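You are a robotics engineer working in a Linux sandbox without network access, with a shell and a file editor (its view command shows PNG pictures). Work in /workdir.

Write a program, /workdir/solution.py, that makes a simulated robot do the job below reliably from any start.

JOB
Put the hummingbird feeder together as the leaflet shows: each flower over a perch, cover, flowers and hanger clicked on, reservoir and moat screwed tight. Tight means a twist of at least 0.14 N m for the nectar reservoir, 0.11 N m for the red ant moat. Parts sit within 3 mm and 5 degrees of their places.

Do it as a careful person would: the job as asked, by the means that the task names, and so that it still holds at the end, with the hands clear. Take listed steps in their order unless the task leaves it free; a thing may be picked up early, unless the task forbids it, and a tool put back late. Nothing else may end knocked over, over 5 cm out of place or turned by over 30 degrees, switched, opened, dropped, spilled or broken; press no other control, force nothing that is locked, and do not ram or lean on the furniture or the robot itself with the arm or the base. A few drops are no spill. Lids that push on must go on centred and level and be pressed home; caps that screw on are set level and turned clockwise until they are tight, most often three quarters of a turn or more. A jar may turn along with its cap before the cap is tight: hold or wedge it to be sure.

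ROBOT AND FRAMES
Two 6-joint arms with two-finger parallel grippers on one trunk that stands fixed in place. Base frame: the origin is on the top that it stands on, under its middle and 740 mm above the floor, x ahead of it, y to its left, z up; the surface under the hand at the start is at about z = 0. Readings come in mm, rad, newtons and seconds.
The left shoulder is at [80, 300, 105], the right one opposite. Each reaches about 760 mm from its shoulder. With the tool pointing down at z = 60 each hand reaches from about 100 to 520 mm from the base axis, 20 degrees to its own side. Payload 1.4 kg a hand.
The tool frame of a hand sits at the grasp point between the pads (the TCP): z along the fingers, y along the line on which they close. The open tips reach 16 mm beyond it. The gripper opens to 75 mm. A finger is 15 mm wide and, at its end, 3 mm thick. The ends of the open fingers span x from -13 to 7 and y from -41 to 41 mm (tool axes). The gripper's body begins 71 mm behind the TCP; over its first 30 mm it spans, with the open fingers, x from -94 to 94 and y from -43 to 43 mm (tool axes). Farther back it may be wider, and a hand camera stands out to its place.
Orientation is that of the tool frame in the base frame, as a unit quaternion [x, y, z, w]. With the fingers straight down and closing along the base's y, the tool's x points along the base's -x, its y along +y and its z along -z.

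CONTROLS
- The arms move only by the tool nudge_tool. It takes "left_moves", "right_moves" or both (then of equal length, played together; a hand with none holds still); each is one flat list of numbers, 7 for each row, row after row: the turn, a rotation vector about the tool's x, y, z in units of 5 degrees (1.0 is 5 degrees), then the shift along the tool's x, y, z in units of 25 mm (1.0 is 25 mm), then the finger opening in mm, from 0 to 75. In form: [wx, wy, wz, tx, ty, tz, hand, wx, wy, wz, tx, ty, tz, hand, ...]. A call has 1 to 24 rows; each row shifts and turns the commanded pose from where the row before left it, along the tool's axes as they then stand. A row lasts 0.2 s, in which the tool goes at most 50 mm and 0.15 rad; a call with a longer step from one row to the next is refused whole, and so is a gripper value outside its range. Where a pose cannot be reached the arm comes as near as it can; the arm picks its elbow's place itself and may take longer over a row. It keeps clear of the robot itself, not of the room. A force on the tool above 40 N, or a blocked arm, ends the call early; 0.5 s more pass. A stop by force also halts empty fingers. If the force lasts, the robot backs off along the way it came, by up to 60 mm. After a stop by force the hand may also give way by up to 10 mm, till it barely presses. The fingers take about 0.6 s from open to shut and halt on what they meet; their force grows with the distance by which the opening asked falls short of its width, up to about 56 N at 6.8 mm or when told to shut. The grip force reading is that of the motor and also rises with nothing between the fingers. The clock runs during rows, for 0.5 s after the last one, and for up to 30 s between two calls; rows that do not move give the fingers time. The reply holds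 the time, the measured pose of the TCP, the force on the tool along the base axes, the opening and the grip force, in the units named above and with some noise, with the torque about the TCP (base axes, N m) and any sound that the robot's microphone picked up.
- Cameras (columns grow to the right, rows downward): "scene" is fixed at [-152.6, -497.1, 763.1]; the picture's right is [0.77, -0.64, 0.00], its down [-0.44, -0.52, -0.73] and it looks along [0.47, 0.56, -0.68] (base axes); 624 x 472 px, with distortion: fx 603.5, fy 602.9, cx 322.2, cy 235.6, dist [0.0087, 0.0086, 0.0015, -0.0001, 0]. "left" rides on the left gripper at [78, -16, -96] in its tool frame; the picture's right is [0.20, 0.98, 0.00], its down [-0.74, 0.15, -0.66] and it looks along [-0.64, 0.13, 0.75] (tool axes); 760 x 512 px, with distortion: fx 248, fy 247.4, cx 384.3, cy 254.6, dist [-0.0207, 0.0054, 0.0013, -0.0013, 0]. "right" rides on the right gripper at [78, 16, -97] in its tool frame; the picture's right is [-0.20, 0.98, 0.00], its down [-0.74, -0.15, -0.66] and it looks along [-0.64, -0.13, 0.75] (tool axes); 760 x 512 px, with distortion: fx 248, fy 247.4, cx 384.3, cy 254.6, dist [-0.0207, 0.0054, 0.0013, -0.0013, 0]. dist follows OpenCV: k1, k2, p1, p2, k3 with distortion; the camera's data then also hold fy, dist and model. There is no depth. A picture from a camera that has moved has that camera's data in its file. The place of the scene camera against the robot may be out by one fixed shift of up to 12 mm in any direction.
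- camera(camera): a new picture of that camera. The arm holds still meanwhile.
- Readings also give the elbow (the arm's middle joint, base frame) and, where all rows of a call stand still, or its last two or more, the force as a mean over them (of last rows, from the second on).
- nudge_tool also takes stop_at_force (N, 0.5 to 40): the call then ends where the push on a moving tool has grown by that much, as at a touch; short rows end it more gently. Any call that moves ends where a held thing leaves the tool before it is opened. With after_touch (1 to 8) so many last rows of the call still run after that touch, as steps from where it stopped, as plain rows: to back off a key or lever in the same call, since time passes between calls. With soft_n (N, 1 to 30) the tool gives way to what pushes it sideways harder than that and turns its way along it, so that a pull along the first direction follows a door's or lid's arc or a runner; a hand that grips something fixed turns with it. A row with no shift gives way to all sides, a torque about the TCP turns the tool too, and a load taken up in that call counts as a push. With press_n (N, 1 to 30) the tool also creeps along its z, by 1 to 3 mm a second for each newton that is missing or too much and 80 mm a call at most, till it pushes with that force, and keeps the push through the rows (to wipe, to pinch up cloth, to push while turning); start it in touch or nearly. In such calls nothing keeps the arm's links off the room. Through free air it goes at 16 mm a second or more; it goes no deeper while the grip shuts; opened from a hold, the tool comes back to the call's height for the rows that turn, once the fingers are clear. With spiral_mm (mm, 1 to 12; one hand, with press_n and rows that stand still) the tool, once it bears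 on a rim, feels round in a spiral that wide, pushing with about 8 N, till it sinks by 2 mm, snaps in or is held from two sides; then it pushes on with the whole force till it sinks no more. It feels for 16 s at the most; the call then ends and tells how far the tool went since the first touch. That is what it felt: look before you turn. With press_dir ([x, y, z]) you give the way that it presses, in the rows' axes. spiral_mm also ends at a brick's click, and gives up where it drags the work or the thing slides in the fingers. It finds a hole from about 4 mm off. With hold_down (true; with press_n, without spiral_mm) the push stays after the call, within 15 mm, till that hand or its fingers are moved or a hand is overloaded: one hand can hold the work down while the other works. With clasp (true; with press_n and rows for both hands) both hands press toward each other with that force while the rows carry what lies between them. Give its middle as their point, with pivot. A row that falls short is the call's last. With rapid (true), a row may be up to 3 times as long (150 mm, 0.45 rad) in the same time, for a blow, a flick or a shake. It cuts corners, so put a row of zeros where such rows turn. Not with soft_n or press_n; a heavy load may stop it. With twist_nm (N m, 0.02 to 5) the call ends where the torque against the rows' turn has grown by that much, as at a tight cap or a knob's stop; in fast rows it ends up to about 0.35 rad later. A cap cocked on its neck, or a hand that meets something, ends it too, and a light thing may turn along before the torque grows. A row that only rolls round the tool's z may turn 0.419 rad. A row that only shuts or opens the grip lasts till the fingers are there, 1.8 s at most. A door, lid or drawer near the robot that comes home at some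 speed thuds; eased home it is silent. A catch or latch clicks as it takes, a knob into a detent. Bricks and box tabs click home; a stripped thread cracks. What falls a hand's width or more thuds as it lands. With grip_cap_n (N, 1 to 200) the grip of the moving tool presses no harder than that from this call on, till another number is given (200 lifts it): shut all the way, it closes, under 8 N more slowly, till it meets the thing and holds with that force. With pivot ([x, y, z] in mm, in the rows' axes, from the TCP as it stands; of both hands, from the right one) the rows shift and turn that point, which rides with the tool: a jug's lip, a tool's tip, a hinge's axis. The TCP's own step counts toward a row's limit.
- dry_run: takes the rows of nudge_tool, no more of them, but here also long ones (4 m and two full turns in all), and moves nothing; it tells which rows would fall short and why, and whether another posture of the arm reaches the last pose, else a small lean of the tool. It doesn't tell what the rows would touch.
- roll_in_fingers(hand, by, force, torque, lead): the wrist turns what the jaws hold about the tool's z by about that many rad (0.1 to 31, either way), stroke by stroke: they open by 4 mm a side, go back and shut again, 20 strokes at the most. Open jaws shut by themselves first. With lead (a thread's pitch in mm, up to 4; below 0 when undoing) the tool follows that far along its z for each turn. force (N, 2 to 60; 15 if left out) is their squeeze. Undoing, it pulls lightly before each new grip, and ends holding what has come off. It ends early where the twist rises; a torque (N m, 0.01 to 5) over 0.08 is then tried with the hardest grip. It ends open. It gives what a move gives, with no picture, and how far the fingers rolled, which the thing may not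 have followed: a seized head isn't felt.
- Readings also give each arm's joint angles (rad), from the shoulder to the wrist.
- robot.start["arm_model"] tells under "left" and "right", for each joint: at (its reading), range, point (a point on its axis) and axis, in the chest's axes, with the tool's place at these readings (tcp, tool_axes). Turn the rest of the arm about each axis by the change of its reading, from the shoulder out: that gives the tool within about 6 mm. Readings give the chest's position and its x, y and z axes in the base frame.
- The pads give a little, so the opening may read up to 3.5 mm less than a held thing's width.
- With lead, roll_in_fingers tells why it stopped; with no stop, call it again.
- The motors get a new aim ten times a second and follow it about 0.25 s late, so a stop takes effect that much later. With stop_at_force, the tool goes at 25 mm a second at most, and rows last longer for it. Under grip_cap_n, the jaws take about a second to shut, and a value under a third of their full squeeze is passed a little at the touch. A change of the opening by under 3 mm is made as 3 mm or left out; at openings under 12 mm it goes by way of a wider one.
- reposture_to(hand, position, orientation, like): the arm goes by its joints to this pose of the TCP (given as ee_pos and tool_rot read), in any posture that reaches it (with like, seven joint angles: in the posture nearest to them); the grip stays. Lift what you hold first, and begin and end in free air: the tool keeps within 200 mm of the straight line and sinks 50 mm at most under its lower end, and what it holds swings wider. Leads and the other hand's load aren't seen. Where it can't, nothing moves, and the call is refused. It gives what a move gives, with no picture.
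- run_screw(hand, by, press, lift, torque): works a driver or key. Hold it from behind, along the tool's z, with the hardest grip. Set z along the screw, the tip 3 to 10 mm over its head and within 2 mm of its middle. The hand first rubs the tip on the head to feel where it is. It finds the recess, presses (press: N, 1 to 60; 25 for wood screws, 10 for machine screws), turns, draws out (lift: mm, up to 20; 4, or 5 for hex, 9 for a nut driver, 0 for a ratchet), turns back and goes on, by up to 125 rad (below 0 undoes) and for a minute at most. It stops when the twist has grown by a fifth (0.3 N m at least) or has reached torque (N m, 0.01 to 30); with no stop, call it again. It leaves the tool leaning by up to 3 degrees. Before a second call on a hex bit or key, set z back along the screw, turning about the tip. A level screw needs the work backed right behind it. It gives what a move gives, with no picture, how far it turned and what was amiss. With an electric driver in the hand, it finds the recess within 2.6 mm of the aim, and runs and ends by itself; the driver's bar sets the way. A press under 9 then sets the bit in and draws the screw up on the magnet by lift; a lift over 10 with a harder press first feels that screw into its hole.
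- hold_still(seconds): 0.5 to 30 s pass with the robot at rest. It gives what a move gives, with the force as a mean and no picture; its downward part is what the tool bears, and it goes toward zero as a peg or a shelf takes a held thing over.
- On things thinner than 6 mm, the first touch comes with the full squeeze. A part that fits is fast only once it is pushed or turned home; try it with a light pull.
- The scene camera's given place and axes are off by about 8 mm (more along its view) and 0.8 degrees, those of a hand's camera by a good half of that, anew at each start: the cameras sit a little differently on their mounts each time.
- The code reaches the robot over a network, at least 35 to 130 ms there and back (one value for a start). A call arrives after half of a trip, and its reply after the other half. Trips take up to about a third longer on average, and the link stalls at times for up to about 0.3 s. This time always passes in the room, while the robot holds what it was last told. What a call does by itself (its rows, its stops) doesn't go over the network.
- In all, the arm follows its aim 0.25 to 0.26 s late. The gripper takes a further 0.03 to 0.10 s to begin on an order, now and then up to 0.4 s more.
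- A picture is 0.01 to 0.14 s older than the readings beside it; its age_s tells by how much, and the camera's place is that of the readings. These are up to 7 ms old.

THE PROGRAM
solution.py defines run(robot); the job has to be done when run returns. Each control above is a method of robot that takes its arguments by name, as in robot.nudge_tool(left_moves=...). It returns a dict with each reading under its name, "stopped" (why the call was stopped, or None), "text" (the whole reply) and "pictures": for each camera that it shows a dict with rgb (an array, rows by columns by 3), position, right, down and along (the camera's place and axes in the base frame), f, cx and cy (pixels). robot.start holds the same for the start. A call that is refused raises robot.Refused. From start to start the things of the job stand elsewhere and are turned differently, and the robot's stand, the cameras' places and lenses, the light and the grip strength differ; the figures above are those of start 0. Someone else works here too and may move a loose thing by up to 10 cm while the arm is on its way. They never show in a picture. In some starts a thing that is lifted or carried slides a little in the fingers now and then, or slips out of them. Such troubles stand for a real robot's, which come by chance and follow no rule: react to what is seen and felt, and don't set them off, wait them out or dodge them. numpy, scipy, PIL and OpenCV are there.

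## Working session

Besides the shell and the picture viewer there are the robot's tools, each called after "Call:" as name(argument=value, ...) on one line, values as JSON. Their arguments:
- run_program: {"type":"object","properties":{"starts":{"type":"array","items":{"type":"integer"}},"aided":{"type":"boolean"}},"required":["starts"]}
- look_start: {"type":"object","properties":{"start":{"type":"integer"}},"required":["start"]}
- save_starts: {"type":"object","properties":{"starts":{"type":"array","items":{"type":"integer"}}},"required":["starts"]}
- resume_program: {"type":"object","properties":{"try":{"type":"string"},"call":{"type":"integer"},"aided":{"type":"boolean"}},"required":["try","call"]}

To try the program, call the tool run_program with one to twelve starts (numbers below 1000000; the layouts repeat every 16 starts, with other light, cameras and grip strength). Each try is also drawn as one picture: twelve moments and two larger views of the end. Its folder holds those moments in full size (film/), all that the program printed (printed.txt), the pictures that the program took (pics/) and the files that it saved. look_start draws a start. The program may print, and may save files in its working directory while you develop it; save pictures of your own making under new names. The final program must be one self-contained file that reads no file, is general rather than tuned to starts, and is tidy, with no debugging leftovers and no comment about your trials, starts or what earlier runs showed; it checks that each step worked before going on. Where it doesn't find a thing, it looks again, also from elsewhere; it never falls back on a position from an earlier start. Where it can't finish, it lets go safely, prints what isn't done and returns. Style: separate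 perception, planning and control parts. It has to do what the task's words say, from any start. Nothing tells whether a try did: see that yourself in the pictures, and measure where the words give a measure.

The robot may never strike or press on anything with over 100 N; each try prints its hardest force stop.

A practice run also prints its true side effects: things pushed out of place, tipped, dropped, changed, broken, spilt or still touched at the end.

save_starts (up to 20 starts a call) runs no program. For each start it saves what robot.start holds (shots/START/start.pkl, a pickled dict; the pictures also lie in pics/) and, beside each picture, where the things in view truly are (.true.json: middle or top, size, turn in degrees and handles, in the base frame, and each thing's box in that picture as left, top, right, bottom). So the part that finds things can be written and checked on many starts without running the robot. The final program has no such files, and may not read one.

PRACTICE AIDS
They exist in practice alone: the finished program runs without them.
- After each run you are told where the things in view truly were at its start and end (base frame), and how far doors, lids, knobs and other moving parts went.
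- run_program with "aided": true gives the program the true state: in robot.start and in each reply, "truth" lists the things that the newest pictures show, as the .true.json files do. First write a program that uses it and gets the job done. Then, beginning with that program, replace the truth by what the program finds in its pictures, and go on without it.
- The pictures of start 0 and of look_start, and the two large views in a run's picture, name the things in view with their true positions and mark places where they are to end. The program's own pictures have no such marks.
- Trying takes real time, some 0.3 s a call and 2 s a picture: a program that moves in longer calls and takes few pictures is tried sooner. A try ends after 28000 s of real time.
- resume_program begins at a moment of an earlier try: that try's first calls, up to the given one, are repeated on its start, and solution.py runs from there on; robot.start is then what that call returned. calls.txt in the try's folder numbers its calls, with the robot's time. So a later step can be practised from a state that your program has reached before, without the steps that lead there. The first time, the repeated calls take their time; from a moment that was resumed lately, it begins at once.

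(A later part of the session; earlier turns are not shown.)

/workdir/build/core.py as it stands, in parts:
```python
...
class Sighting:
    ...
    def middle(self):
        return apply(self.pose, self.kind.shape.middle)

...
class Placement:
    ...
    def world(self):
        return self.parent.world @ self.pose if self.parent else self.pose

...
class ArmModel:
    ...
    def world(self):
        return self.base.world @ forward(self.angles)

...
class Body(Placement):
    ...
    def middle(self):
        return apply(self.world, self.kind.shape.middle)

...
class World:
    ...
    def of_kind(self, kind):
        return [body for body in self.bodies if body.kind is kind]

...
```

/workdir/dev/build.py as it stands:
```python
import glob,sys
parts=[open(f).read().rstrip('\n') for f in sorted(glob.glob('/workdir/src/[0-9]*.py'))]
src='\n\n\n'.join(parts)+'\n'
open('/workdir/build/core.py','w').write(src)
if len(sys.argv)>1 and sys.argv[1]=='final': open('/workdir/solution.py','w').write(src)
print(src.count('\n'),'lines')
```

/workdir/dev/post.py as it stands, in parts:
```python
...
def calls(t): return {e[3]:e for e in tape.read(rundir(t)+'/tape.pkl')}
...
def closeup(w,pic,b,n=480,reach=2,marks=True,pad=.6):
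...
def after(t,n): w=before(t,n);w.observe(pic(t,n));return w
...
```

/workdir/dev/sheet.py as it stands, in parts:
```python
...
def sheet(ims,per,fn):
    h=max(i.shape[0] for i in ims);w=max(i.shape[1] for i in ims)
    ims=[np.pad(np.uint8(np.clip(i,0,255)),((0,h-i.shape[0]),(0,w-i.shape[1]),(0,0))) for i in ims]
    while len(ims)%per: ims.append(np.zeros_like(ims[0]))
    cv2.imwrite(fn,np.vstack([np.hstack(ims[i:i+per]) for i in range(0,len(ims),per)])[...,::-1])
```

Call:
resume_program(try="072_start91", call=342, aided=true)

```text
start 91: the program ran to its end; ended at 778 s after 39 calls; force stops 0; side effects: none; picture: runs/080_start91/film.png
truly, at the start (base frame, mm): feeder basin middle [369.0, 10.0, 13.0], turned -28.0 degrees; white baffle ring middle [136.0, -48.0, 9.0], turned -1.0 degrees; green perch middle [292.0, -274.0, 10.0], turned -11.0 degrees; green perch middle [195.0, 101.0, 10.0], turned 140.0 degrees; green perch middle [651.0, -447.0, 10.0], turned -18.0 degrees; green perch middle [397.0, -372.0, 10.0], turned -35.0 degrees; feeder cover middle [310.0, 235.0, 15.0], turned -127.0 degrees; yellow flower port middle [238.0, -95.0, 11.0], turned 41.0 degrees; yellow flower port middle [400.0, -250.0, 11.0], turned -39.0 degrees; yellow flower port middle [760.0, -203.0, 11.0], turned -137.0 degrees; yellow flower port middle [558.0, -518.0, 11.0], turned -69.0 degrees; nectar reservoir middle [541.0, -329.0, 29.0], turned -169.0 degrees; red ant moat middle [731.0, -283.0, 20.0], turned 36.0 degrees; hanger middle [416.0, -154.0, 8.0], turned -40.0 degrees; drying block middle [608.0, -170.0, 13.0], turned -45.0 degrees; leaflet middle [631.0, 87.0, 133.0], turned -46.0 degrees
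truly, at the end (base frame, mm): feeder basin middle [309.0, 14.0, 13.0], turned 1.0 degrees; green perch middle [379.0, -55.0, 14.0], turned -44.0 degrees; green perch middle [239.0, 82.0, 14.0], turned 136.0 degrees; green perch middle [241.0, -56.0, 14.0], turned -134.0 degrees; green perch middle [377.0, 84.0, 14.0], turned 46.0 degrees; feeder cover middle [309.0, 14.0, 34.0], turned 91.0 degrees; yellow flower port middle [343.0, 49.0, 42.0], turned -5.0 degrees; yellow flower port middle [344.0, -21.0, 41.0], turned 104.0 degrees; yellow flower port middle [761.0, -202.0, 11.0], turned -136.0 degrees; yellow flower port middle [274.0, 48.0, 41.0], turned 151.0 degrees; nectar reservoir middle [541.0, -329.0, 29.0], turned -169.0 degrees; red ant moat middle [731.0, -283.0, 20.0], turned 36.0 degrees; hanger middle [416.0, -154.0, 8.0], turned -40.0 degrees; drying block middle [608.0, -170.0, 13.0], turned -45.0 degrees; leaflet middle [631.0, 87.0, 133.0], turned -46.0 degrees
Traceback (most recent call last):
  File "/workdir/dev/harness.py", line 132, in run
    if limit.get('exp'): exec(open('/workdir/dev/'+limit['exp']).read(),dict(globals(),job=job,px=px,limit=limit))
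                         ~~~~^^^^^^^^^^^^^^^^^^^^^^^^^^^^^^^^^^^^^^^^^^^^^^^^^^^^^^^^^^^^^^^^^^^^^^^^^^^^^^^^^^^^^
  File "<string>", line 6, in <module>
AttributeError: 'NoneType' object has no attribute 'side'

calls 381 pics 10 clock 778 real 53 cpu 19
```

```bash
cd /workdir && grep -E "FAR|RESULT|LOOK" runs/080_start91/log.txt | awk '{ $1="";$2=""; print }' | grep -v "FAR.* z [0-9][0-9][0-9]" | sed 's/LOOK.*/L/; s/FAR //; s/  */ /g' | tr '\n' ';' | sed 's/RESULT/\nRESULT/g'
```

```text
 
RESULT elbow 50 c 7.5; [12.5 -7.5 46.7] z 56.7; L; [18.1 -6.5 42.9] z 57.6; [10.1 -3.3 24.6] z 40.3; L; [ 7.1 -3.4 14.7] z 32.4; [ 3.9 -1. 12.2] z 27.9; [ 0.5 -0.8 11.2] z 24.8; L; 
RESULT (1.5, 0, 11) [ 0.7 0.2 12.6] roll 21; [ 7.9 -3.1 53.9] z 55.4; 
RESULT elbow 49 c 7.1; [ 8.8 -8. 48.6] z 53.1; L; [21. -8.7 42.7] z 59.2; [ 8.4 -1.9 25.8] z 38.5; L; [ 9.1 -6. 13.1] z 33.8; [ 2.3 2. 12.7] z 25.5; [ 3.2 -3.8 11.2] z 27.5; [ 0.7 2.1 10.3] z 22.9; [-0.5 0.1 12. ] z 23.6; [ 2.9 0.5 11.5] z 25.9; L; 
RESULT (1.5, 0, 11) [-0.4 1.3 16.7] roll 23; [ 39.1 -18.3 41.9] z 76.4; 
RESULT elbow 49 c 7.1; [10.6 -7.8 46.6] z 53.5; L; [10.4 -3.3 25.5] z 40.3; L; [ 8.3 -3.8 14.8] z 33.2; [ 4.9 -1.4 11.8] z 28.2; [ 3.4 -1.9 11.8] z 27.3; [ 3.2 -0.3 9.5] z 25.3; [ 1.5 -2. 10. ] z 24.9; L; 
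RESULT (1.5, 0, 11) [ 1.9 -1.5 10.2] roll 23; [ 277.2 -20.9 -391.9] z 69.0; L;
```

```bash
cd /workdir && tail -22 runs/080_start91/log.txt | head -16| cut -c1-160; dev/pp <<'E'
t='080_start91'
ims=[]
C=calls(t);ns=[n for n in C if C[n][0]=='camera'][-4:]
for n in ns:
    w=after(t,n);p=pic(t,n);b=max(w.of_kind(FLOWER),key=lambda b:b.middle[0])
    print(n,b.middle,b.world[:3,2],b.confirmed,b.seen,[(x.kind.name,x.middle) for x in w.bodies if x.kind in (MOAT,BLOCK)])
    ims.append(closeup(w,p,b,400,marks=True,pad=1.6) if b.middle[0]>700 else cv2.resize(u8(p.rgb)[::-1,::-1],(400,400)))
sheet(ims,4,'/tmp/a.png')
E
```

```text
 376    764    . r 3r F[-2.  -0.4  1. ] Tz0.02 w39.3 z45.1
 376    764          FAR [ 1.5 -2.  10. ] z 24.9
 377    764 LOOK right 0.8s moa13
 377    764 RESULT (1.5, 0, 11) [ 1.9 -1.5 10.2] roll 23
 378    767   . r 8r F[3.8 1.8 0. ] Tz0.03 w39.3 z89.4
 378    767         FAR [ 277.2  -20.9 -391.9] z 69.0
 379    773    . r 19r F[2.2 0.3 1.8] Tz0.01 w39.3 z189.3
 379    773          FAR [-29.1 344.6 143. ] z 183.1
 379    773 travel() -> True 1.4s
 379    773 search()
 380    778     . r 15r F[0.2 0.3 0.3] Tz0.01 w39.3 z281.7
 380    778           FAR [ 48.  144.9 229.3] z 269.3
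 380    778  travel() -> True 1.1s
 381    778  LOOK right 0.9s lea moa13 floF perF res13 dry10 covF flo-?14
 381    778 pick() ->  1.3s
 381    778 Traceback (most recent call last):
369 [ 754.3 -212.6   10.9] [0. 0. 1.] True True [('moat', array([ 723.8, -294. ,   19.6])), ('drying block', array([ 602.2, -179. ,   12.9]))]
371 [ 754.7 -213.2   10.8] [0. 0. 1.] True True [('moat', array([ 723.9, -293.8,   19.6])), ('drying block', array([ 602.2, -178.9,   12.9]))]
377 [339.7  43.3  41.2] [0. 0. 1.] True False [('moat', array([ 724.2, -293.7,   19.6])), ('drying block', array([ 602.3, -178.8,   12.9]))]
381 [ 759.9 -215.7   12. ] [-0.8  0.5  0.3] False False [('moat', array([ 724.2, -293.7,   19.6])), ('drying block', array([ 602.3, -178.7,   12.9]))]
```

View /tmp/a.png

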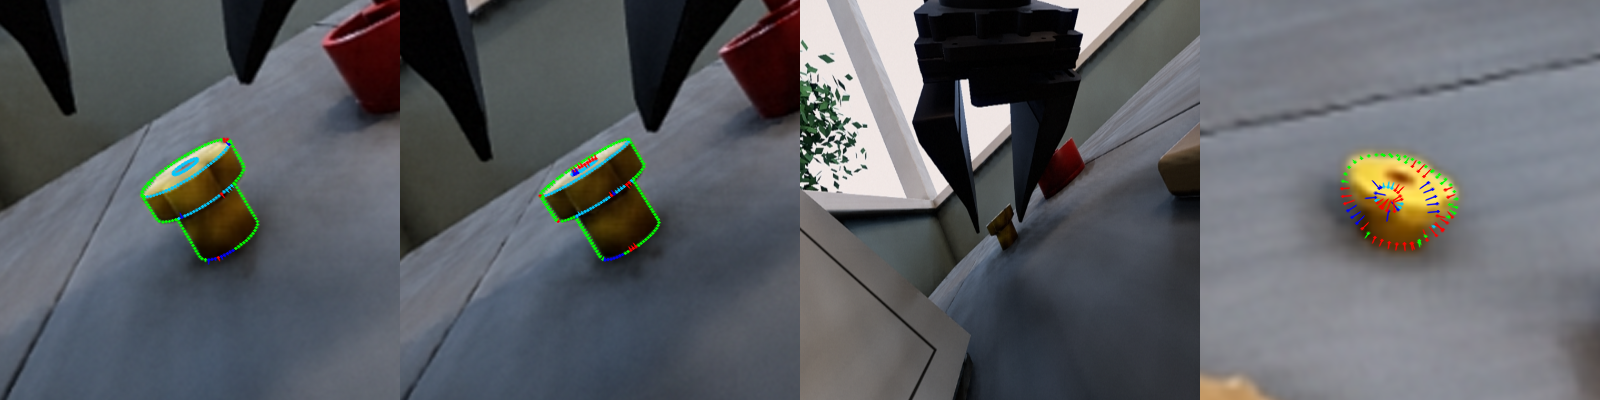

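```bash
cd /workdir && echo '{"setbacks":8}' > dev/limit.json && cat dev/limit.json && cat dev/resume.json; ls runs 2>/dev/null | tail -20; ls; wc -l src/*; python3 dev/build.py && cat dev/solution_harness.py
```

```text
{"setbacks":8}
{"try":"072_start91","call":342}
070_start83
071_start83
072_start101
072_start103
072_start90
072_start91
072_start92
072_start93
072_start94
072_start95
072_start97
072_start99
073_start91
074_start91
075_start91
076_start91
077_start91
078_start91
079_start91
080_start91
build
dev
lay.py
map.py
pics
runs
shots
solution.py
src
start0
    20 src/00_head.py
   210 src/10_geometry.py
   111 src/20_shapes.py
   141 src/30_kinematics.py
   158 src/40_edges.py
   273 src/45_search.py
   225 src/50_filter.py
   466 src/55_world.py
   200 src/60_room.py
   429 src/65_grasps.py
   335 src/70_control.py
   591 src/80_task.py
  3159 total
3181 lines
import sys;sys.path.insert(0,'/workdir/dev')
from harness import run
```

```bash
cd /workdir && cat dev/harness.py
```

```text
"""dev wrapper: tape, log, checkpoints, resume"""
import sys,os,shutil,pickle,time,glob,traceback,json,collections,io
os.environ['OMP_NUM_THREADS']='1'
sys.path[:0]=['/workdir/build','/workdir/dev']
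import core
from core import *
Body.presses=Body.attempts=0
np.set_printoptions(suppress=True,precision=1,linewidth=200)
NAMES={'feeder basin':BASIN,'white baffle ring':BAFFLE,'green perch':PERCH,'feeder cover':COVER,'yellow flower port':FLOWER,'nectar reservoir':RESERVOIR,'red ant moat':MOAT,'hanger':HANGER,'drying block':BLOCK,'leaflet':LEAFLET}
KINDS={k.name:k for k in NAMES.values()}
class P(pickle.Pickler):
    def persistent_id(s,o):
        if isinstance(o,Kind): return ('kind',o.name)
        if isinstance(o,Step): return ('step',o.kind.name)
        if isinstance(o,Proxy): return ('robot',0)
class U(pickle.Unpickler):
    robot=None
    def persistent_load(s,p): return KINDS[p[1]] if p[0]=='kind' else next(t for t in STEPS if t.kind.name==p[1]) if p[0]=='step' else s.robot
def load_job(path,robot):
    u=U(open(path,'rb'));u.robot=robot;return u.load()
class Proxy:
    def __init__(s,robot,n=0,record=True):
        s.r=robot;s.Refused=robot.Refused;s.n=n;s.truth={};s.start=s.keep(robot.start,True);s.clock=robot.start.get('clock',0);s.pics=0
        s.f=open('tape.pkl','wb') if record else None;s.put('start',{},s.start)
    def keep(s,d,pics):
        d={k:d[k] for k in d.keys() if k!='pictures' or pics}
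        if pics: d['pictures']={c:dict(p) for c,p in dict(d['pictures']).items()}
        s.last=d
        return d
    def put(s,name,kw,d):
        if s.f: pickle.dump((name,kw,d,s.n),s.f);s.f.flush()
    def __getattr__(s,name):
        def call(**kw):
            d=s.keep(getattr(s.r,name)(**kw),name=='camera');s.n+=1;s.clock=d.get('clock',s.clock);s.put(name,kw,d);s.pics+=name=='camera'
            if name=='nudge_tool':
                side='left' if 'left_moves' in kw else 'right';rows=np.reshape(kw[side+'_moves'],(-1,7))
                log(f"  . {side[0]} {len(rows)}r F{np.array(d[side+'_wrist_force'])} Tz{d[side+'_wrist_torque'][2]:.2f} w{d[side+'_grip_width']:.1f} z{d[side+'_ee_pos'][2]:.1f}"+(f" STOP {d['stopped']}" if d['stopped'] else '')+(f" HEARD {d['heard']}" if d.get('heard') else ''))
            return d
        return call
G=dict(log=None,proxy=None,depth=0,hook=None)
def log(text):
    G['log'].write(f"{G['proxy'].n:4d} {G['proxy'].clock:6.0f} "+' '*G['depth']+text+'\n');G['log'].flush()
def short(a):
    if isinstance(a,Body): return f'{a.kind.name}@{a.middle.round()}'
    if isinstance(a,Step): return a.kind.name
    if isinstance(a,Kind): return a.name
    if isinstance(a,Move): return f'[{a.side} tilt{np.arccos(-a.tool[2,2])/DEG:.0f} at{a.tool[:3,3].round()} c{a.cost:.1f} b{[b.kind.name for b in a.blockers]} g{a.goal}]'
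    if isinstance(a,(str,bool,int)): return str(a)
    if isinstance(a,(float,np.floating,np.bool_)): return f'{a:.2f}'
    return ''
def report(w,truth):
    out=[];T=[(NAMES.get(t['name']),t) for t in truth or []]
    def err(b):
        c=[(norm(np.array(t['centre'])-b.middle),i) for i,(k,t) in enumerate(T) if k is b.kind]
        return b.middle-T[min(c)[1]][1]['centre'] if c and min(c)[0]<60 else None
    ref=err(w.feeder) if w.feeder in w.bodies else None
    for b in w.bodies:
        tag=('H' if isinstance(b.parent,ArmModel) else 'F' if b.parent or b is w.feeder else '')
        if not(b.seen or b.absent or tag=='H' or b.unsettled or not b.confirmed): continue
        e=err(b);s=b.kind.name[:3]+tag+('' if b.seen else '!' if b.absent else '-')+('' if b.confirmed else '?')+('~' if b.unsettled else '')
        if e is not None and b.kind is not LEAFLET:
            if tag and ref is not None and b is not w.feeder:
                if tag=='H' or b.unsettled: s+=str(e-ref).replace('  ',' ')
            else: s+=str(e).replace('  ',' ') if tag else f'{norm(e):.0f}'
        out.append(s)
    return ' '.join(out)
def instrument():
    def wrap_(cls,name,result=False):
        f=getattr(cls,name)
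        def g(self,*a,**kw):
            if not result: log(f"{name}({' '.join(filter(None,map(short,a)))})")
            G['depth']+=1;t=time.process_time()
            try: r=f(self,*a,**kw)
            except Setback as e:
                if not getattr(e,'told',0): e.told=1;log(f'SETBACK {e}')
                raise
            finally: G['depth']-=1
            if result: log(f"{name}({' '.join(filter(None,map(short,a)))}) -> {short(r)} {time.process_time()-t:.1f}s")
            return r
        setattr(cls,name,g)
    for cls,names in((Scout,'survey make_out search look_at_part'),(Handler,'let_go approach take set_down stow'),(Job,'put_on probe press press_again press_stack screw')):
        for n in names.split():
            if hasattr(cls,n): wrap_(cls,n)
    for cls,names in((Router,'pick place'),(Arm,'insert seek close travel'),(Job,'examine')):
        for n in names.split(): wrap_(cls,n,True)
    look=Rig.look;observe=World.observe
    def ob(w,picture):
        px=G['proxy']
        if px and px.f and px.n:
            os.makedirs('ws',exist_ok=True)
            with open(f'ws/{px.n}.pkl','wb') as f: P(f).dump(w)
        observe(w,picture)
    World.observe=ob
    def g(rig,cam):
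        t=time.process_time();look(rig,cam);log(f"LOOK {cam} {time.process_time()-t:.1f}s "+report(rig.world,G['proxy'].last.get('truth')))
        if G['hook']: G['hook'](rig,cam)
    Rig.look=g
    persist=Job.persist
    def p(job,action,*a,**kw):
        def act(*a):
            n=G['proxy'].n
            if G['proxy'].f:
                os.makedirs('ck',exist_ok=True)
                with open(f"ck/{n}_{G['proxy'].clock:.1f}.pkl",'wb') as f: P(f).dump(job)
            log(f"== CK {action.__name__} {' '.join(map(short,a))}");return action(*a)
        return persist(job,act,*a,**kw)
    Job.persist=p
def run(robot):
    t0=time.time();shutil.copy('/workdir/build/core.py','core_used.py');G['log']=open('log.txt','w');instrument()
    clock=robot.start['clock']
    if clock>0:
        c=json.load(open('/workdir/dev/resume.json'));path,=glob.glob(f"/workdir/runs/{c['try']}*/ck/{c['call']}_*.pkl")
        px=G['proxy']=Proxy(robot,c['call']);job=load_job(path,px);job.rig.reply=px.start
        if not hasattr(job.rig,'sounds'): job.rig.sounds=set(c.get('sounds',[]))
    else:
        px=G['proxy']=Proxy(robot);job=Job(px);log('START '+report(job.world,robot.start.get('truth')))
    limit=json.load(open('/workdir/dev/limit.json')) if os.path.exists('/workdir/dev/limit.json') else {}
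    class Enough(BaseException): pass
    buf=io.StringIO();out=sys.stdout;count=[0]
    def pr(*a):
        text=' '.join(map(str,a));log('PRINT '+text);buf.write(f'[{px.n}] '+text.replace('Trying again: ','')+' ')
        count[0]+='Trying' in text
        if count[0]>=limit.get('setbacks',99): raise Enough
    core.print=pr
    adv=Job.advance;rounds=collections.Counter()
    def a(job,step):
        rounds[step]+=1
        if step.kind.name==limit.get('until') or rounds[step]>2*step.kind.count+6+(step.kind is PERCH)*5: raise Enough
        return adv(job,step)
    Job.advance=a
    try:
        if limit.get('exp'): exec(open('/workdir/dev/'+limit['exp']).read(),dict(globals(),job=job,px=px,limit=limit))
        else: job.run()
    except Enough: buf.write('ENOUGH')
    except Exception: log(traceback.format_exc());buf.write(traceback.format_exc()[-500:])
    print(buf.getvalue()[-900:]);print(f'calls {px.n} pics {px.pics} clock {px.clock:.0f} real {time.time()-t0:.0f} cpu {time.process_time():.0f}')
```

```bash
cd /workdir && ls runs/072_start93/ck | sort -n | tr '\n' ' '; echo '{"try":"072_start93","call":377}' > dev/resume.json; cat src/70_control.py
```

```text
0_0.0.pkl 29_125.2.pkl 45_151.4.pkl 71_195.9.pkl 102_255.6.pkl 134_322.7.pkl 168_398.6.pkl 199_466.5.pkl 246_565.7.pkl 269_610.3.pkl 297_665.5.pkl 324_711.3.pkl 347_749.6.pkl 377_812.8.pkl 378_821.2.pkl # ======================================================================================
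# Control
# ======================================================================================

ROW_TIME, MOST_ROWS = 0.2, 24
ROW_UNITS = np.array([5 * DEG] * 3 + [25] * 3)
DEADBAND = np.array([0.015, 0.015, 0.02, 0.08, 0.08, 0.08]) * DEG
STIFFNESS = np.array([350, 350, 350, 11, 11, 11])                # of the motors, in N m a radian
TOUCH = 5                                                        # an upward push beyond what friction feigns, in N
STRETCHED = 65 * DEG                                             # with a straighter elbow, yielding moves stray
SNAP, POP = "snap", "pop"                                        # the sounds of a part clicking on and coming off


class Setback(Exception):
    """Something didn't go as planned. The job goes on from what the cameras then show."""


def friction(q):
    """How far each joint stops short of its aim. The shoulder sticks more when the arm is stretched out."""
    return np.array([0.07, 0.14 + 0.13 * ramp(abs(gravity_torques(q)[1]), 7.5, 11), 0.16, 0.37, 0.38, 0.35]) * DEG


def timed(path, speeds):
    """Runs of joint angles, one for each row of a call, that go along a path no faster than the speeds."""
    tools = forward(path)
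    shifts, turns = np.diff(tools[:, :3, 3], axis=0), np.diff(tools[:, :3, :3], axis=0).reshape(-1, 9)
    lengths = np.maximum(norm(shifts), 265 * norm(turns)) + 1e-6
    stations, legs = np.r_[0, np.cumsum(lengths)], np.diff(path, axis=0) * JOINT_REACH + 1e-9
    limits = np.r_[15, speeds[1:-1] * np.cos(angle_between(legs[:-1], legs[1:])).clip(0.3), 15]
    speeds = np.sqrt(limits ** 2 + 2 * 300 * abs(stations[:, None] - stations)).min(1)
    times = np.r_[0, np.cumsum(2 * lengths / (speeds[:-1] + speeds[1:]))]
    count = int(times[-1] / ROW_TIME) + 1
    if count > MOST_ROWS - 3:
        half = np.clip(np.searchsorted(times, times[-1] / 2), 1, len(path) - 2)
        return timed(path[:half + 1], limits[:half + 1]) + timed(path[half:], limits[half:])
    rows = np.array([np.interp(np.linspace(0, times[-1], count + 1), times, angles) for angles in path.T]).T
    rows[1:-1, 3:] += 0.75 * np.gradient(rows, axis=0)[1:-1, 3:]  # the wrist lags behind the other joints
    return [rows[1:]]


class Rig:
    """The robot, with the world's models kept in step with its replies."""

    def __init__(self, robot):
        self.robot, self.world, self.reply = robot, World(robot.start), robot.start
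        self.sounds = set()  # heard and not yet dealt with
        self.arms = {side: Arm(self, side) for side in SIDES}

    def nudge(self, side, rows, **options):
        try:
            self.reply = self.robot.nudge_tool(**{side + "_moves": np.ravel(rows).tolist()}, **options)
        except self.robot.Refused as reason:
            raise Setback(f"a move was refused: {reason}") from None
        self.sounds |= {sound for sound in (SNAP, POP) if sound in (self.reply.get("heard") or "")}
        for name, model in self.world.arms.items():
            model.move_to(read_joints(name, self.reply))
            model.width = self.reply[name + "_grip_width"]
        return self.reply["stopped"]

    def look(self, camera):
        self.world.observe(Picture(camera, self.robot.camera(camera=camera)["pictures"][camera]))


class Arm:
    """Drives one arm. Its poses and joint angles are true ones; the arm's model turns them into motor angles."""

    def __init__(self, rig, side):
        self.rig, self.world, self.side, self.model = rig, rig.world, side, rig.world.arms[side]
        self.aim = self.model.motors  # the motor angles that it was last told
        self.opening = 75
        self.force = 0                # with which it bears down

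    @property
    def tool(self):
        return self.model.world

    @property
    def held(self):
        return next((body for body in self.world.bodies if body.parent is self.model), None)

    @property
    def load(self):
        """The upward push on the tool."""
        return self.rig.reply.get(self.side + "_mean force", self.rig.reply[self.side + "_wrist_force"])[Z]

    def solve(self, tools):
        q = backward(inverse(self.model.base.world) @ tools)
        if not ((q > JOINT_LOW - 4 * DEG) & (q < JOINT_HIGH + 4 * DEG)).all():
            raise Setback(f"the {self.side} arm can't reach that far")
        return q

    # Rows

    def play(self, aims, yielding=False, **options):
        """Leads the commanded pose through these motor angles, and lets the arm come to rest.

        A yielding move gives way to a hard push from the side, and also ends nearer to its aim.
        """
        aims = np.clip(aims, JOINT_LOW + 0.002, JOINT_HIGH - 0.002)
        if yielding and aims[:, ELBOW].min() > STRETCHED:
            options["soft_n"] = 30
        tools, twists = forward(np.r_[[self.aim], aims]), []
        for start, end in zip(tools, tools[1:]):
            twist = to_twist(inverse(start) @ end)
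            count = int(max(norm(twist[:3]) / 0.147, norm(twist[3:]) / 48)) + 1
            poses = [between(start, end, share) for share in np.linspace(0, 1, count + 1)]
            twists += [to_twist(inverse(a) @ b) for a, b in zip(poses, poses[1:])]
        rows = np.c_[np.r_[twists, np.zeros((2, 6))] / ROW_UNITS, np.full(len(twists) + 2, self.opening)]
        for first in range(0, len(rows), MOST_ROWS):
            stopped = self.rig.nudge(self.side, rows[first:first + MOST_ROWS], **options)
            if stopped:
                self.aim, self.force = self.model.motors, 0
                self.check_hold()
                raise Setback(stopped)
        self.aim = aims[-1]
        self.check_hold()

    def check_hold(self):
        body = self.held
        if body and self.model.width < body.grip.width - 6:
            self.world.forget(body)
            raise Setback(f"the {body.kind.name} slipped out of the fingers")

    def despite_friction(self, path):
        """The aims that bring the joints through these angles."""
        aims, aim, reached, lag = [], self.aim, self.model.motors, friction(path[-1])
        for angles in path:
            motors = self.model.motors_for(angles)
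            moving = abs(motors - reached) > DEADBAND
            aim = np.where(moving, motors + lag * np.sign(motors - reached), aim)
            reached = np.where(moving, motors, reached)
            aims.append(aim)
        return np.array(aims)

    def rebase(self):
        """In free air, the aim can only be as far from the readings as friction lets it be."""
        lag = friction(self.model.angles)
        self.aim = self.model.motors + np.clip(self.aim - self.model.motors, -lag, lag)

    # Moves in free air

    def steer(self, path, **options):
        """Goes through these joint angles. A joint that has moved then trails its aim by all its friction."""
        before, aims = self.model.motors, self.despite_friction(path)
        lag = friction(path[-1]) * np.sign(aims[-1] - self.model.motors_for(path[-1]))
        self.play(aims, **options)
        if self.load < TOUCH:
            self.rebase()
            self.aim = np.where(abs(self.model.motors - before) > 3 * DEADBAND, self.model.motors + lag, self.aim)
        if not alike(self.tool, self.model.base.world @ forward(path[-1]), 18, 8 * DEG):
            raise Setback(f"the {self.side} arm fell short")

    def follow(self, path, speeds, **options):
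        for run in timed(path, np.broadcast_to(speeds, len(path))):
            self.steer(run, **options)

    def travel(self, goal):
        """Goes to joint angles by a path that keeps clear of everything. Tells whether there is one."""
        opening = self.model.width if self.held else self.opening
        found = find_path(Room(self.world, self.side), goal, opening, self.world.random)
        if found:
            self.follow(found[0], np.clip(6 * found[1], 25, 220))
        return bool(found)

    def travel_to(self, tool):
        goal = self.solve(tool)
        for attempt in range(4):  # each search draws other waypoints
            if self.travel(goal):
                return
            if attempt == 1:
                self.park()
        raise Setback(f"the {self.side} arm has no clear path")

    def park(self):
        if norm((self.model.angles - PARKED) * JOINT_REACH) > 30:
            self.travel(PARKED)

    def glide(self, tool, speed=45):
        """Goes to a pose in a straight line."""
        start = self.tool
        twist = to_twist(inverse(start) @ tool)
        shares = np.linspace(0, 1, int(max(100 * norm(twist[:3]), norm(twist[3:])) / 3) + 3)
        self.follow(self.solve(np.array([between(start, tool, share) for share in shares])), speed, yielding=True)

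    def swing(self, tool, angle, centre):
        """Comes to a pose through an angle round the vertical through a point."""
        self.follow(self.solve(turned(tool, np.linspace(-angle, 0, int(abs(angle) / (3 * DEG)) + 3), centre)), 200)

    def levers(self, q, point):
        """Where a point of the tool frame is at these joint angles, and how the three stiff joints move it."""
        frames = self.model.base.world @ link_frames(q)
        reached, twists = apply(frames[6], point), joint_twists(frames)[:, :3]
        return reached, twists[3:] + np.cross(twists[:3].T, reached).T

    def pinpoint(self, tool, point, height=0):
        """Joint angles that bring a point of the tool frame to a height over its place in a pose.

        Wrist joints stick, so those that are about right stay as they are, and the stiff joints make up for it.
        """
        q, angles = self.solve(tool), self.model.angles
        q[3:] = np.where(abs(q - angles)[3:] < 0.45 * DEG, angles[3:], q[3:])
        for _ in range(3):
            reached, lever = self.levers(q, point)
            miss = apply(tool, point) + height * UP - reached
            q[:3] += lever.T @ np.linalg.solve(lever @ lever.T + 100 * np.eye(3), miss)
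        return q

    def hover(self, tool, point, height=0):
        """Brings a point of the tool frame to a height over its place in a near pose."""
        start, goal = self.model.angles, self.pinpoint(tool, point, height)
        self.steer(np.linspace(start, goal, int(norm(forward(goal)[:3, 3] - forward(start)[:3, 3]) / 5) + 2)[1:],
                   yielding=True)

    def settle(self, tool, point, tolerance):
        for _ in range(2):
            if norm(apply(tool, point) - apply(self.tool, point)) > tolerance:
                self.hover(tool, point)

    def sink(self, place, point):
        """Brings a point of the tool frame down to a place in steps, with an arm that is nearly stretched out.

        Friction then throws the hand up or down whenever a joint turns back, so as few joints move as will do.
        """
        for _ in range(7):
            reached, lever = self.levers(self.model.angles, point)
            miss = place - reached
            miss[Z] += max(-0.5 * miss[Z] - 1, 0)
            for count in (2, 3):
                change = np.linalg.lstsq(lever[:, :count], miss, rcond=None)[0]
                if norm(miss - lever[:, :count] @ change) < 2:
                    break
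            if norm(lever[:, :count] @ change) < 1.5:
                return
            self.steer([self.model.angles + np.r_[change, np.zeros(6 - count)]])

    def withdraw(self, distance=45):
        self.glide(way_out(Room(self.world, self.side), self.tool, self.opening, distance))

    # The fingers

    def prepare(self, opening):
        """Chooses the opening for the next move. Goes away first if the fingers have no room for it here."""
        if Room(self.world, self.side).clearance(self.model.angles[None], opening).things.min(initial=ROOMY) < 8:
            self.park()
        self.opening = opening

    def close(self, grip):
        """Shuts the fingers, which have to meet the part."""
        self.opening = 0
        self.play([self.aim], grip_cap_n=grip.force)
        if not -5 < self.model.width - grip.width < 4:
            self.world.fallen.add(grip.kind)
            raise Setback(f"the fingers missed the {grip.kind.name}")

    def open(self, opening):
        self.opening, self.force = opening, 0
        self.play([self.aim])
        self.rebase()

    # Moves in touch

    def lean(self, q):
        """Lets the arm come to near joint angles, or as near as what it touches allows."""
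        goal, self.force = self.despite_friction([q])[0], 0
        self.play(np.linspace(self.aim, goal, 3)[1:], yielding=True)

    def ease(self, tool):
        self.lean(self.solve(tool))

    def lower(self, tool):
        """Goes down to a pose and a little beyond, until it bears. Returns how high above the pose that is."""
        height, beyond = self.tool[Z, 3] - tool[Z, 3], 1.8 + self.give
        for asked in np.linspace(height, -beyond, max(int((height + beyond) / 4.5), 0) + 2)[1:]:
            self.ease(raised(tool, asked))
            height = self.tool[Z, 3] - tool[Z, 3]
            if height > asked + 1.7 + 0.7 * self.give:
                break
        return height

    def insert(self, tool, point, depth):
        """Lowers a point of the tool frame through its place in a pose and on by a depth, until it bears.

        Returns how much of the depth is left.
        """
        idle = max(self.load, 0)
        for height in (5, 3, 1.5):
            self.hover(tool, point, height)
            if self.load > idle + TOUCH:
                return depth + height
        self.lean(self.pinpoint(tool, point, -2.3 - self.give))
        sunk = (apply(tool, point) - apply(self.tool, point))[Z]
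        return depth - sunk if sunk < 0.8 else self.lower(raised(tool, -depth))

    def seek(self):
        """Feels round for the seat under the part in the hand, with a light push straight down."""
        self.ease(raised(self.tool, 2))
        self.rig.nudge(self.side, [[0] * 6 + [self.opening]] * 2, press_n=6, spiral_mm=4,
                       press_dir=(-forward(self.aim)[Z, :3]).tolist())
        self.force = max(self.load, 0)
        self.aim = self.model.motors + self.torques(self.model.angles) * self.force / STIFFNESS
        self.check_hold()

    @property
    def give(self):
        """By how many millimetres the motors yield for each newton that pushes the tool up."""
        return 1000 * (self.torques(self.model.angles) ** 2 / STIFFNESS).sum()

    def torques(self, angles, point=(0, 0, 0)):
        """The joint torques for each newton with which a point of the tool frame is pushed down."""
        frames = self.model.base.world @ link_frames(angles)
        return joint_torques(frames, apply(frames[6], point), -UP)

    def loaded_tool(self, point):
        """Where the tool is, given that the joints bend under the push."""
        angles = self.model.angles
        bends = self.model.compliance * self.torques(angles, point) * self.force
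        return self.model.base.world @ forward(angles - bends)

    def bear(self, force, attitude, point, turn=0.0, lead=0.0):
        """Pushes straight down at a point of the tool frame, with the tool turned like a given pose.

        With a turn, the tool also goes round the vertical through the point and follows a thread down.
        """
        contact = apply(self.loaded_tool(point), point)
        start = shift(contact - apply(attitude, point)) @ attitude
        angles = np.linspace(0, turn, int(abs(turn) / (4.5 * DEG)) + 2)[1:]
        aims = [self.model.motors_for(q) + (self.model.compliance + 1 / STIFFNESS) * self.torques(q, point) * force
                for q in self.solve(raised(turned(start, angles, contact), angles * lead / (2 * np.pi)))]
        self.play(aims if turn else np.linspace(self.aim, aims[0], 5)[[1, 2, 3, 4, 4]])
        self.force = force

    @property
    def twist(self):
        """The torque about the vertical on the tool."""
        return abs(self.rig.reply[self.side + "_wrist_torque"][Z])
```

```bash
cd /workdir && cat src/80_task.py | head -330
```

```text
# ======================================================================================
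# The task: looking, handling parts, and the steps of the leaflet
# ======================================================================================

# Postures for a first look round: the arm's turn inward, the hand's reach and height, its pitch and its turn inward.
SURVEY = ((12, 230, 200, 20, -45), (0, 270, 250, 38, 0), (48, 250, 220, 28, 12), (58, 190, 160, 5, 35),
          (25, 190, 150, 12, -80), (0, 205, 185, 15, 0))
JUST_GRASPED = np.array([0.02, 0.03, 0.04, 1.2, 0.3, 0.8])
JUST_LET_GO = np.array([0.04, 0.04, 0.06, 1.5, 1.5, 2])
SEATED = np.array([0.005, 0.005, 0.02, 0.25, 0.25, 0.3])
SNUG_TWIST, TIGHT_TWIST = 0.22, 0.3  # as read at the wrist, friction included
HARDEST_PRESS = 35


class Scout:
    """Moves the hands' cameras to where they are needed."""

    def __init__(self, rig):
        self.rig, self.world, self.arms = rig, rig.world, rig.arms

    def survey(self):
        for side, arm in self.arms.items():
            for pan, reach, height, pitch, yaw in SURVEY:
                inward = -SIDES[side] * DEG
                if arm.travel(backward(spin(pan * inward) @ shift([reach, 0, height])
                                       @ tool_down(yaw * inward, pitch * DEG))):
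                    self.rig.look(side)
        self.rig.look("scene")
        for _ in range(6):
            if self.world.missing():
                self.search(self.world.missing())

    def look_at(self, points, weights, distances, subjects=(), shunned=(), sides=SIDES):
        """Takes a picture of some points with a free hand. Returns its side, or None if no hand can."""
        options = [(value, side, q) for side in sides if not self.arms[side].held
                   for value, q in viewpoints(self.world, side, points, weights, distances, subjects, shunned)]
        for _, side, q in sorted(options, key=lambda option: -option[0]):
            if self.arms[side].travel(q):
                self.rig.look(side)
                return side
        return None

    def look_at_part(self, body, shunned=(), sides=SIDES):
        points = apply(body.world, body.kind.shape.samples(body.kind.shape.radius // 2))
        nearest = 110 + 1.2 * min(body.kind.shape.radius, 100)
        return self.look_at(points, np.ones(len(points)), (nearest, 2.2 * nearest), [body], shunned, sides)

    def make_out(self, body, tried=None):
        """Looks at a thing from up to three new places until it shows plainly. Tells whether it did."""
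        tried = [] if tried is None else tried
        for _ in range(3):
            side = self.look_at_part(body, tried)
            if body not in self.world.bodies or side is None:
                return False
            tried.append(self.world.cameras[side].world[:3, 3])
            if body.seen and body.confirmed and body.turn_known:
                return True
        return False

    def search(self, kinds):
        """Looks for things of these kinds where one was glimpsed, or else where no camera has looked yet."""
        lead = next((body for body in self.world.bodies if body.kind in kinds and not body.confirmed), None)
        if lead is None:
            self.look_at(self.world.floor.places, self.world.floor.interest, (230, 480))
        elif not self.make_out(lead) and lead in self.world.bodies and lead.kind is not LEAFLET:
            self.world.dismiss(lead)

    def find(self, kind):
        """The parts of a kind that lie about. Searches until there is one."""
        for _ in range(6):
            found = [body for body in self.world.of_kind(kind) if body.confirmed and not body.parent]
            if found:
                return found
            self.search([kind])
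        self.world.reconsider(kind)
        raise Setback(f"no {kind.name} in sight")


class Handler:
    """Takes parts, carries them and puts them down."""

    def __init__(self, rig, scout):
        self.rig, self.world, self.arms, self.scout = rig, rig.world, rig.arms, scout
        self.failed_grasps = []

    def free_hands(self, but, keep_clear):
        """Puts down what a hand holds, unless it is of one kind and held well. Opens fingers that were left shut."""
        for arm in self.arms.values():
            if arm.held and (arm.held.kind is not but or arm.held.attempts > 1):
                self.stow(arm.held, keep_clear)
            elif not arm.held and arm.opening == 0:
                self.let_go(arm, min(arm.model.width + 20, 75))

    def release(self):
        """Lowers what a hand still holds until it bears on something, and lets it go there."""
        for arm in self.arms.values():
            body = arm.held
            if body:
                pose = resting(body.kind, body.world)
                arm.lower(pose @ inverse(body.pose))
                body.anchor(None, body.world, ON_TABLE + GLIDE)
            if arm.opening == 0:
                self.let_go(arm, min(arm.model.width + 20, 75))

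    def let_go(self, arm, opening):
        arm.open(opening)
        arm.withdraw()
        self.rig.look(arm.side)

    def approach(self, body, move, hover):
        """Brings the open fingers round a part, with a look on the way. Returns the tool pose."""
        arm, grip, planned = self.arms[move.side], move.grip, body.world

        def correction():
            if body not in self.world.bodies:
                raise Setback(f"the {body.kind.name} isn't where it was")
            motion = nearest_equivalent(body.world, planned, body.kind.period) @ inverse(planned)
            if not (alike(motion @ move.tool, move.tool, 20, 12 * DEG)
                    and is_clear(self.world, move.side, body, motion @ move.tool, grip.opening)):
                raise Setback(f"the {body.kind.name} lies otherwise than was thought")
            return motion
        self.arms[other_side(move.side)].park()
        arm.prepare(grip.opening)
        arm.travel_to(hover)
        self.rig.look(move.side)
        if body in self.world.bodies and not (body.seen and body.turn_known) and (body.root is body or body.absent):
            if not self.scout.make_out(body) and body in self.world.bodies and not body.parent:
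                self.world.dismiss(body)
            raise Setback(f"the {body.kind.name} didn't show plainly")
        hover, tool = correction() @ np.array([hover, move.tool])
        if not alike(hover, arm.tool, 3, 3 * DEG):
            arm.glide(hover)
        if arm.solve(tool)[ELBOW] < STRETCHED:
            arm.glide(grip.lifted(tool, 14))
            if grip in FAR_GRIPS:
                self.rig.look(move.side)
                tool = correction() @ move.tool
            arm.sink(apply(tool, grip.point), grip.point)
        else:
            arm.glide(tool)
            arm.settle(tool, grip.point, 1.2)
        return tool

    def take(self, body, move):
        arm, grip = self.arms[move.side], move.grip
        self.failed_grasps.append(move)  # until the fingers hold the part
        tool = self.approach(body, move, move.hover)
        if norm(apply(tool, grip.point) - apply(arm.tool, grip.point)) > 7:
            arm.withdraw()
            raise Setback(f"the fingers don't get round the {body.kind.name}")
        arm.close(grip)
        self.failed_grasps.pop()
        pose = inverse(arm.tool) @ body.world
        pose[Y, 3] += grip.point[Y] - apply(pose, grip.height * UP)[Y]
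        body.grip, body.unsettled, body.fast, body.attempts, body.presses = grip, False, False, 0, 0
        body.anchor(arm.model, arm.tool @ pose, JUST_GRASPED)
        arm.glide(grip.lifted(tool, move.lift))
        self.rig.look(move.side)

    def bring(self, body, goals, fixed=()):
        """Gets a part into a hand that can set it on one of its goals. Returns that move."""
        for _ in range(12):
            if body not in self.world.bodies:
                raise Setback(f"the {body.kind.name} isn't where it was")
            router, held = Router(self.world, body, goals, fixed), isinstance(body.parent, ArmModel)
            move = router.place() if held else router.pick(self.failed_grasps)
            if move is None:
                raise Setback(f"no way to move the {body.kind.name}")
            if held and move.goal is not None:
                return move
            if held:
                self.set_down(body, move)
            elif move.blockers:
                self.stow(move.blockers[0], [*goals.keep_clear, (body.middle, body.kind.shape.radius + 70)],
                          (*fixed, body))
            else:
                self.take(body, move)
        raise Setback(f"the {body.kind.name} doesn't get nearer to its place")

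    def set_down(self, body, move):
        arm, pose, opening = self.arms[move.side], resting(body.kind, move.tool @ body.pose), body.grip.opening
        self.arms[other_side(move.side)].park()
        arm.travel_to(move.hover)
        self.rig.look(move.side)
        pose = nearest_equivalent(pose, move.tool @ body.pose, body.kind.period)
        tool = off_table(move.side, pose @ inverse(body.pose), opening)
        if crowding(self.world, body, pose, 3) or not is_clear(self.world, move.side, body, tool, arm.model.width):
            raise Setback(f"the place for the {body.kind.name} isn't free")
        arm.glide(raised(tool, 4))
        arm.ease(raised(tool, arm.lower(tool)))
        body.anchor(None, fallen_over(body.kind, pose), ON_TABLE + GLIDE)
        self.let_go(arm, opening)

    def stow(self, body, keep_clear, fixed=()):
        """Puts a part out of the way. keep_clear lists circles (centre, radius)."""
        poses = free_poses(self.world, body, keep_clear, 6, body.kind.tilts)
        if len(fixed) > 3 or not len(poses):
            raise Setback(f"no room to put the {body.kind.name} aside")
        self.set_down(body, self.bring(body, Goals(poses, keep_clear=keep_clear), fixed))


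@dataclass(frozen=True, eq=False)
class Step:
    """A step of the leaflet: how the parts of a kind go onto their host."""
    kind: Kind
    host: Kind
    seat: tuple           # where its foot ends in the host's frame; four of a kind sit a quarter turn apart
    entry: float          # the height over the seat at which it meets its host
    rest: float           # the height at which it rests until it is pressed or screwed down
    steepness: float      # the most that the tool may lean as it is put on, in degrees
    period: float = 0     # the turn that is as good as none; 0 if any turn will do
    push: float = 0       # how hard it is pressed at the first try
    clicks: bool = False
    lead: float = 0       # the pitch of its thread

    @property
    def seats(self):
        return spin(np.arange(self.kind.count) * QUARTER) @ shift(self.seat)

    @property
    def is_low(self):
        """Whether the part can be pushed sideways without levering the cover off."""
        return self.host in (BASIN, COVER) and not self.lead

    @property
    def engaged(self):
        """The height under which it can't be standing on the rim."""
        return (self.entry + self.rest) / 2

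    def seat_of(self, body):
        """The seat that a part on its host is nearest to, in the host's frame."""
        return self.seats[norm(self.seats[:, :3, 3] - body.pose[:3, 3]).argmin()]


STEPS = (
    Step(BAFFLE, BASIN, (0, 0, 4.3), entry=15.5, rest=0, steepness=40, push=5),
    Step(COVER, BASIN, (0, 0, 19), entry=7, rest=1.5, steepness=30, period=QUARTER, push=35, clicks=True),
    Step(PERCH, BASIN, (PEG_RADIUS, 0, 4.3), entry=16.5, rest=0, steepness=40, period=2 * np.pi, push=14),
    Step(FLOWER, COVER, (SPIGOT_RADIUS, 0, 11), entry=10.5, rest=3, steepness=30, push=20, clicks=True),
    Step(RESERVOIR, COVER, (0, 0, 13.4), entry=15.5, rest=5.3, steepness=100, lead=2.75),
    Step(MOAT, RESERVOIR, (0, 0, 137), entry=11.5, rest=4, steepness=45, lead=1.33),
    Step(HANGER, MOAT, (0, 0, 28), entry=11.5, rest=1.5, steepness=100, push=29, clicks=True))
MISHAPS = (Setback, ArithmeticError, LookupError, ValueError)  # odd pictures or readings can upset the numerics


class Defeat(Exception):
    """A step keeps going wrong."""


class Job:
    """Works through the leaflet."""

    def __init__(self, robot):
        self.rig = Rig(robot)
        self.world, self.arms = self.rig.world, self.rig.arms
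        self.scout = Scout(self.rig)
        self.handler = Handler(self.rig, self.scout)
        self.site, self.surveyed, self.reviewed = None, False, False

    def run(self):
        try:
            self.persist(self.look_round)
            self.persist(self.place_basin)
            for step in STEPS:
                self.persist(self.advance, step)
            self.persist(self.review)
            print("The feeder is put together.")
        except Defeat as reason:
            left = [step.kind.name for step in STEPS if not self.is_done(step)]
            print(f"Giving up: {reason}. Not done: {', '.join(left) or 'the last check'}.")
        self.stand_down()

    def persist(self, action, *arguments, patience=16):
        """Repeats an action until it reports that it is done."""
        reason = "no progress"
        for _ in range(3 * patience):
            try:
                if action(*arguments):
                    return
            except MISHAPS as setback:
                print(f"Trying again: {setback}.")
                reason, patience = setback, patience - 1
                if not patience:
                    break
        raise Defeat(reason)

    @property
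    def keep_clear(self):
        centre = self.world.feeder.world if self.world.feeder else self.site
        return [] if centre is None else [(centre[:3, 3], FEEDER_RADIUS + 15)]

    def stand_down(self):
        """Leaves both hands empty, open and away from the work."""
        for clear_hands in [partial(self.handler.free_hands, None, self.keep_clear)] * 3 + [self.handler.release] * 3:
            try:
                clear_hands()
                for arm in self.arms.values():
                    arm.park()
                return
            except MISHAPS as setback:
                print(f"Trying again: {setback}.")
        print("The hands couldn't be cleared.")

    def look_round(self):
        if not self.surveyed:
            self.scout.survey()
            self.surveyed = True
        return True

    def place_basin(self):
        """Stands the basin where both arms can work on it."""
        if not self.world.feeder:
            self.handler.free_hands(BASIN, self.keep_clear)
            basin = self.in_hand() or self.scout.find(BASIN)[0]
            if self.site is None:
                self.site = choose_site(self.world, basin)
            self.handler.set_down(basin, self.handler.bring(basin, Goals(self.site[None], keep_clear=self.keep_clear)))
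            if basin.seen and norm((basin.world - self.site)[:3, 3]) < 20:
                self.world.feeder = basin
        return bool(self.world.feeder)

    # The steps

    def in_hand(self):
        return next((arm.held for arm in self.arms.values() if arm.held), None)

    def on_feeder(self, kind):
        return [body for body in self.world.of_kind(kind) if isinstance(body.parent, Body)]

    def host_of(self, step):
```

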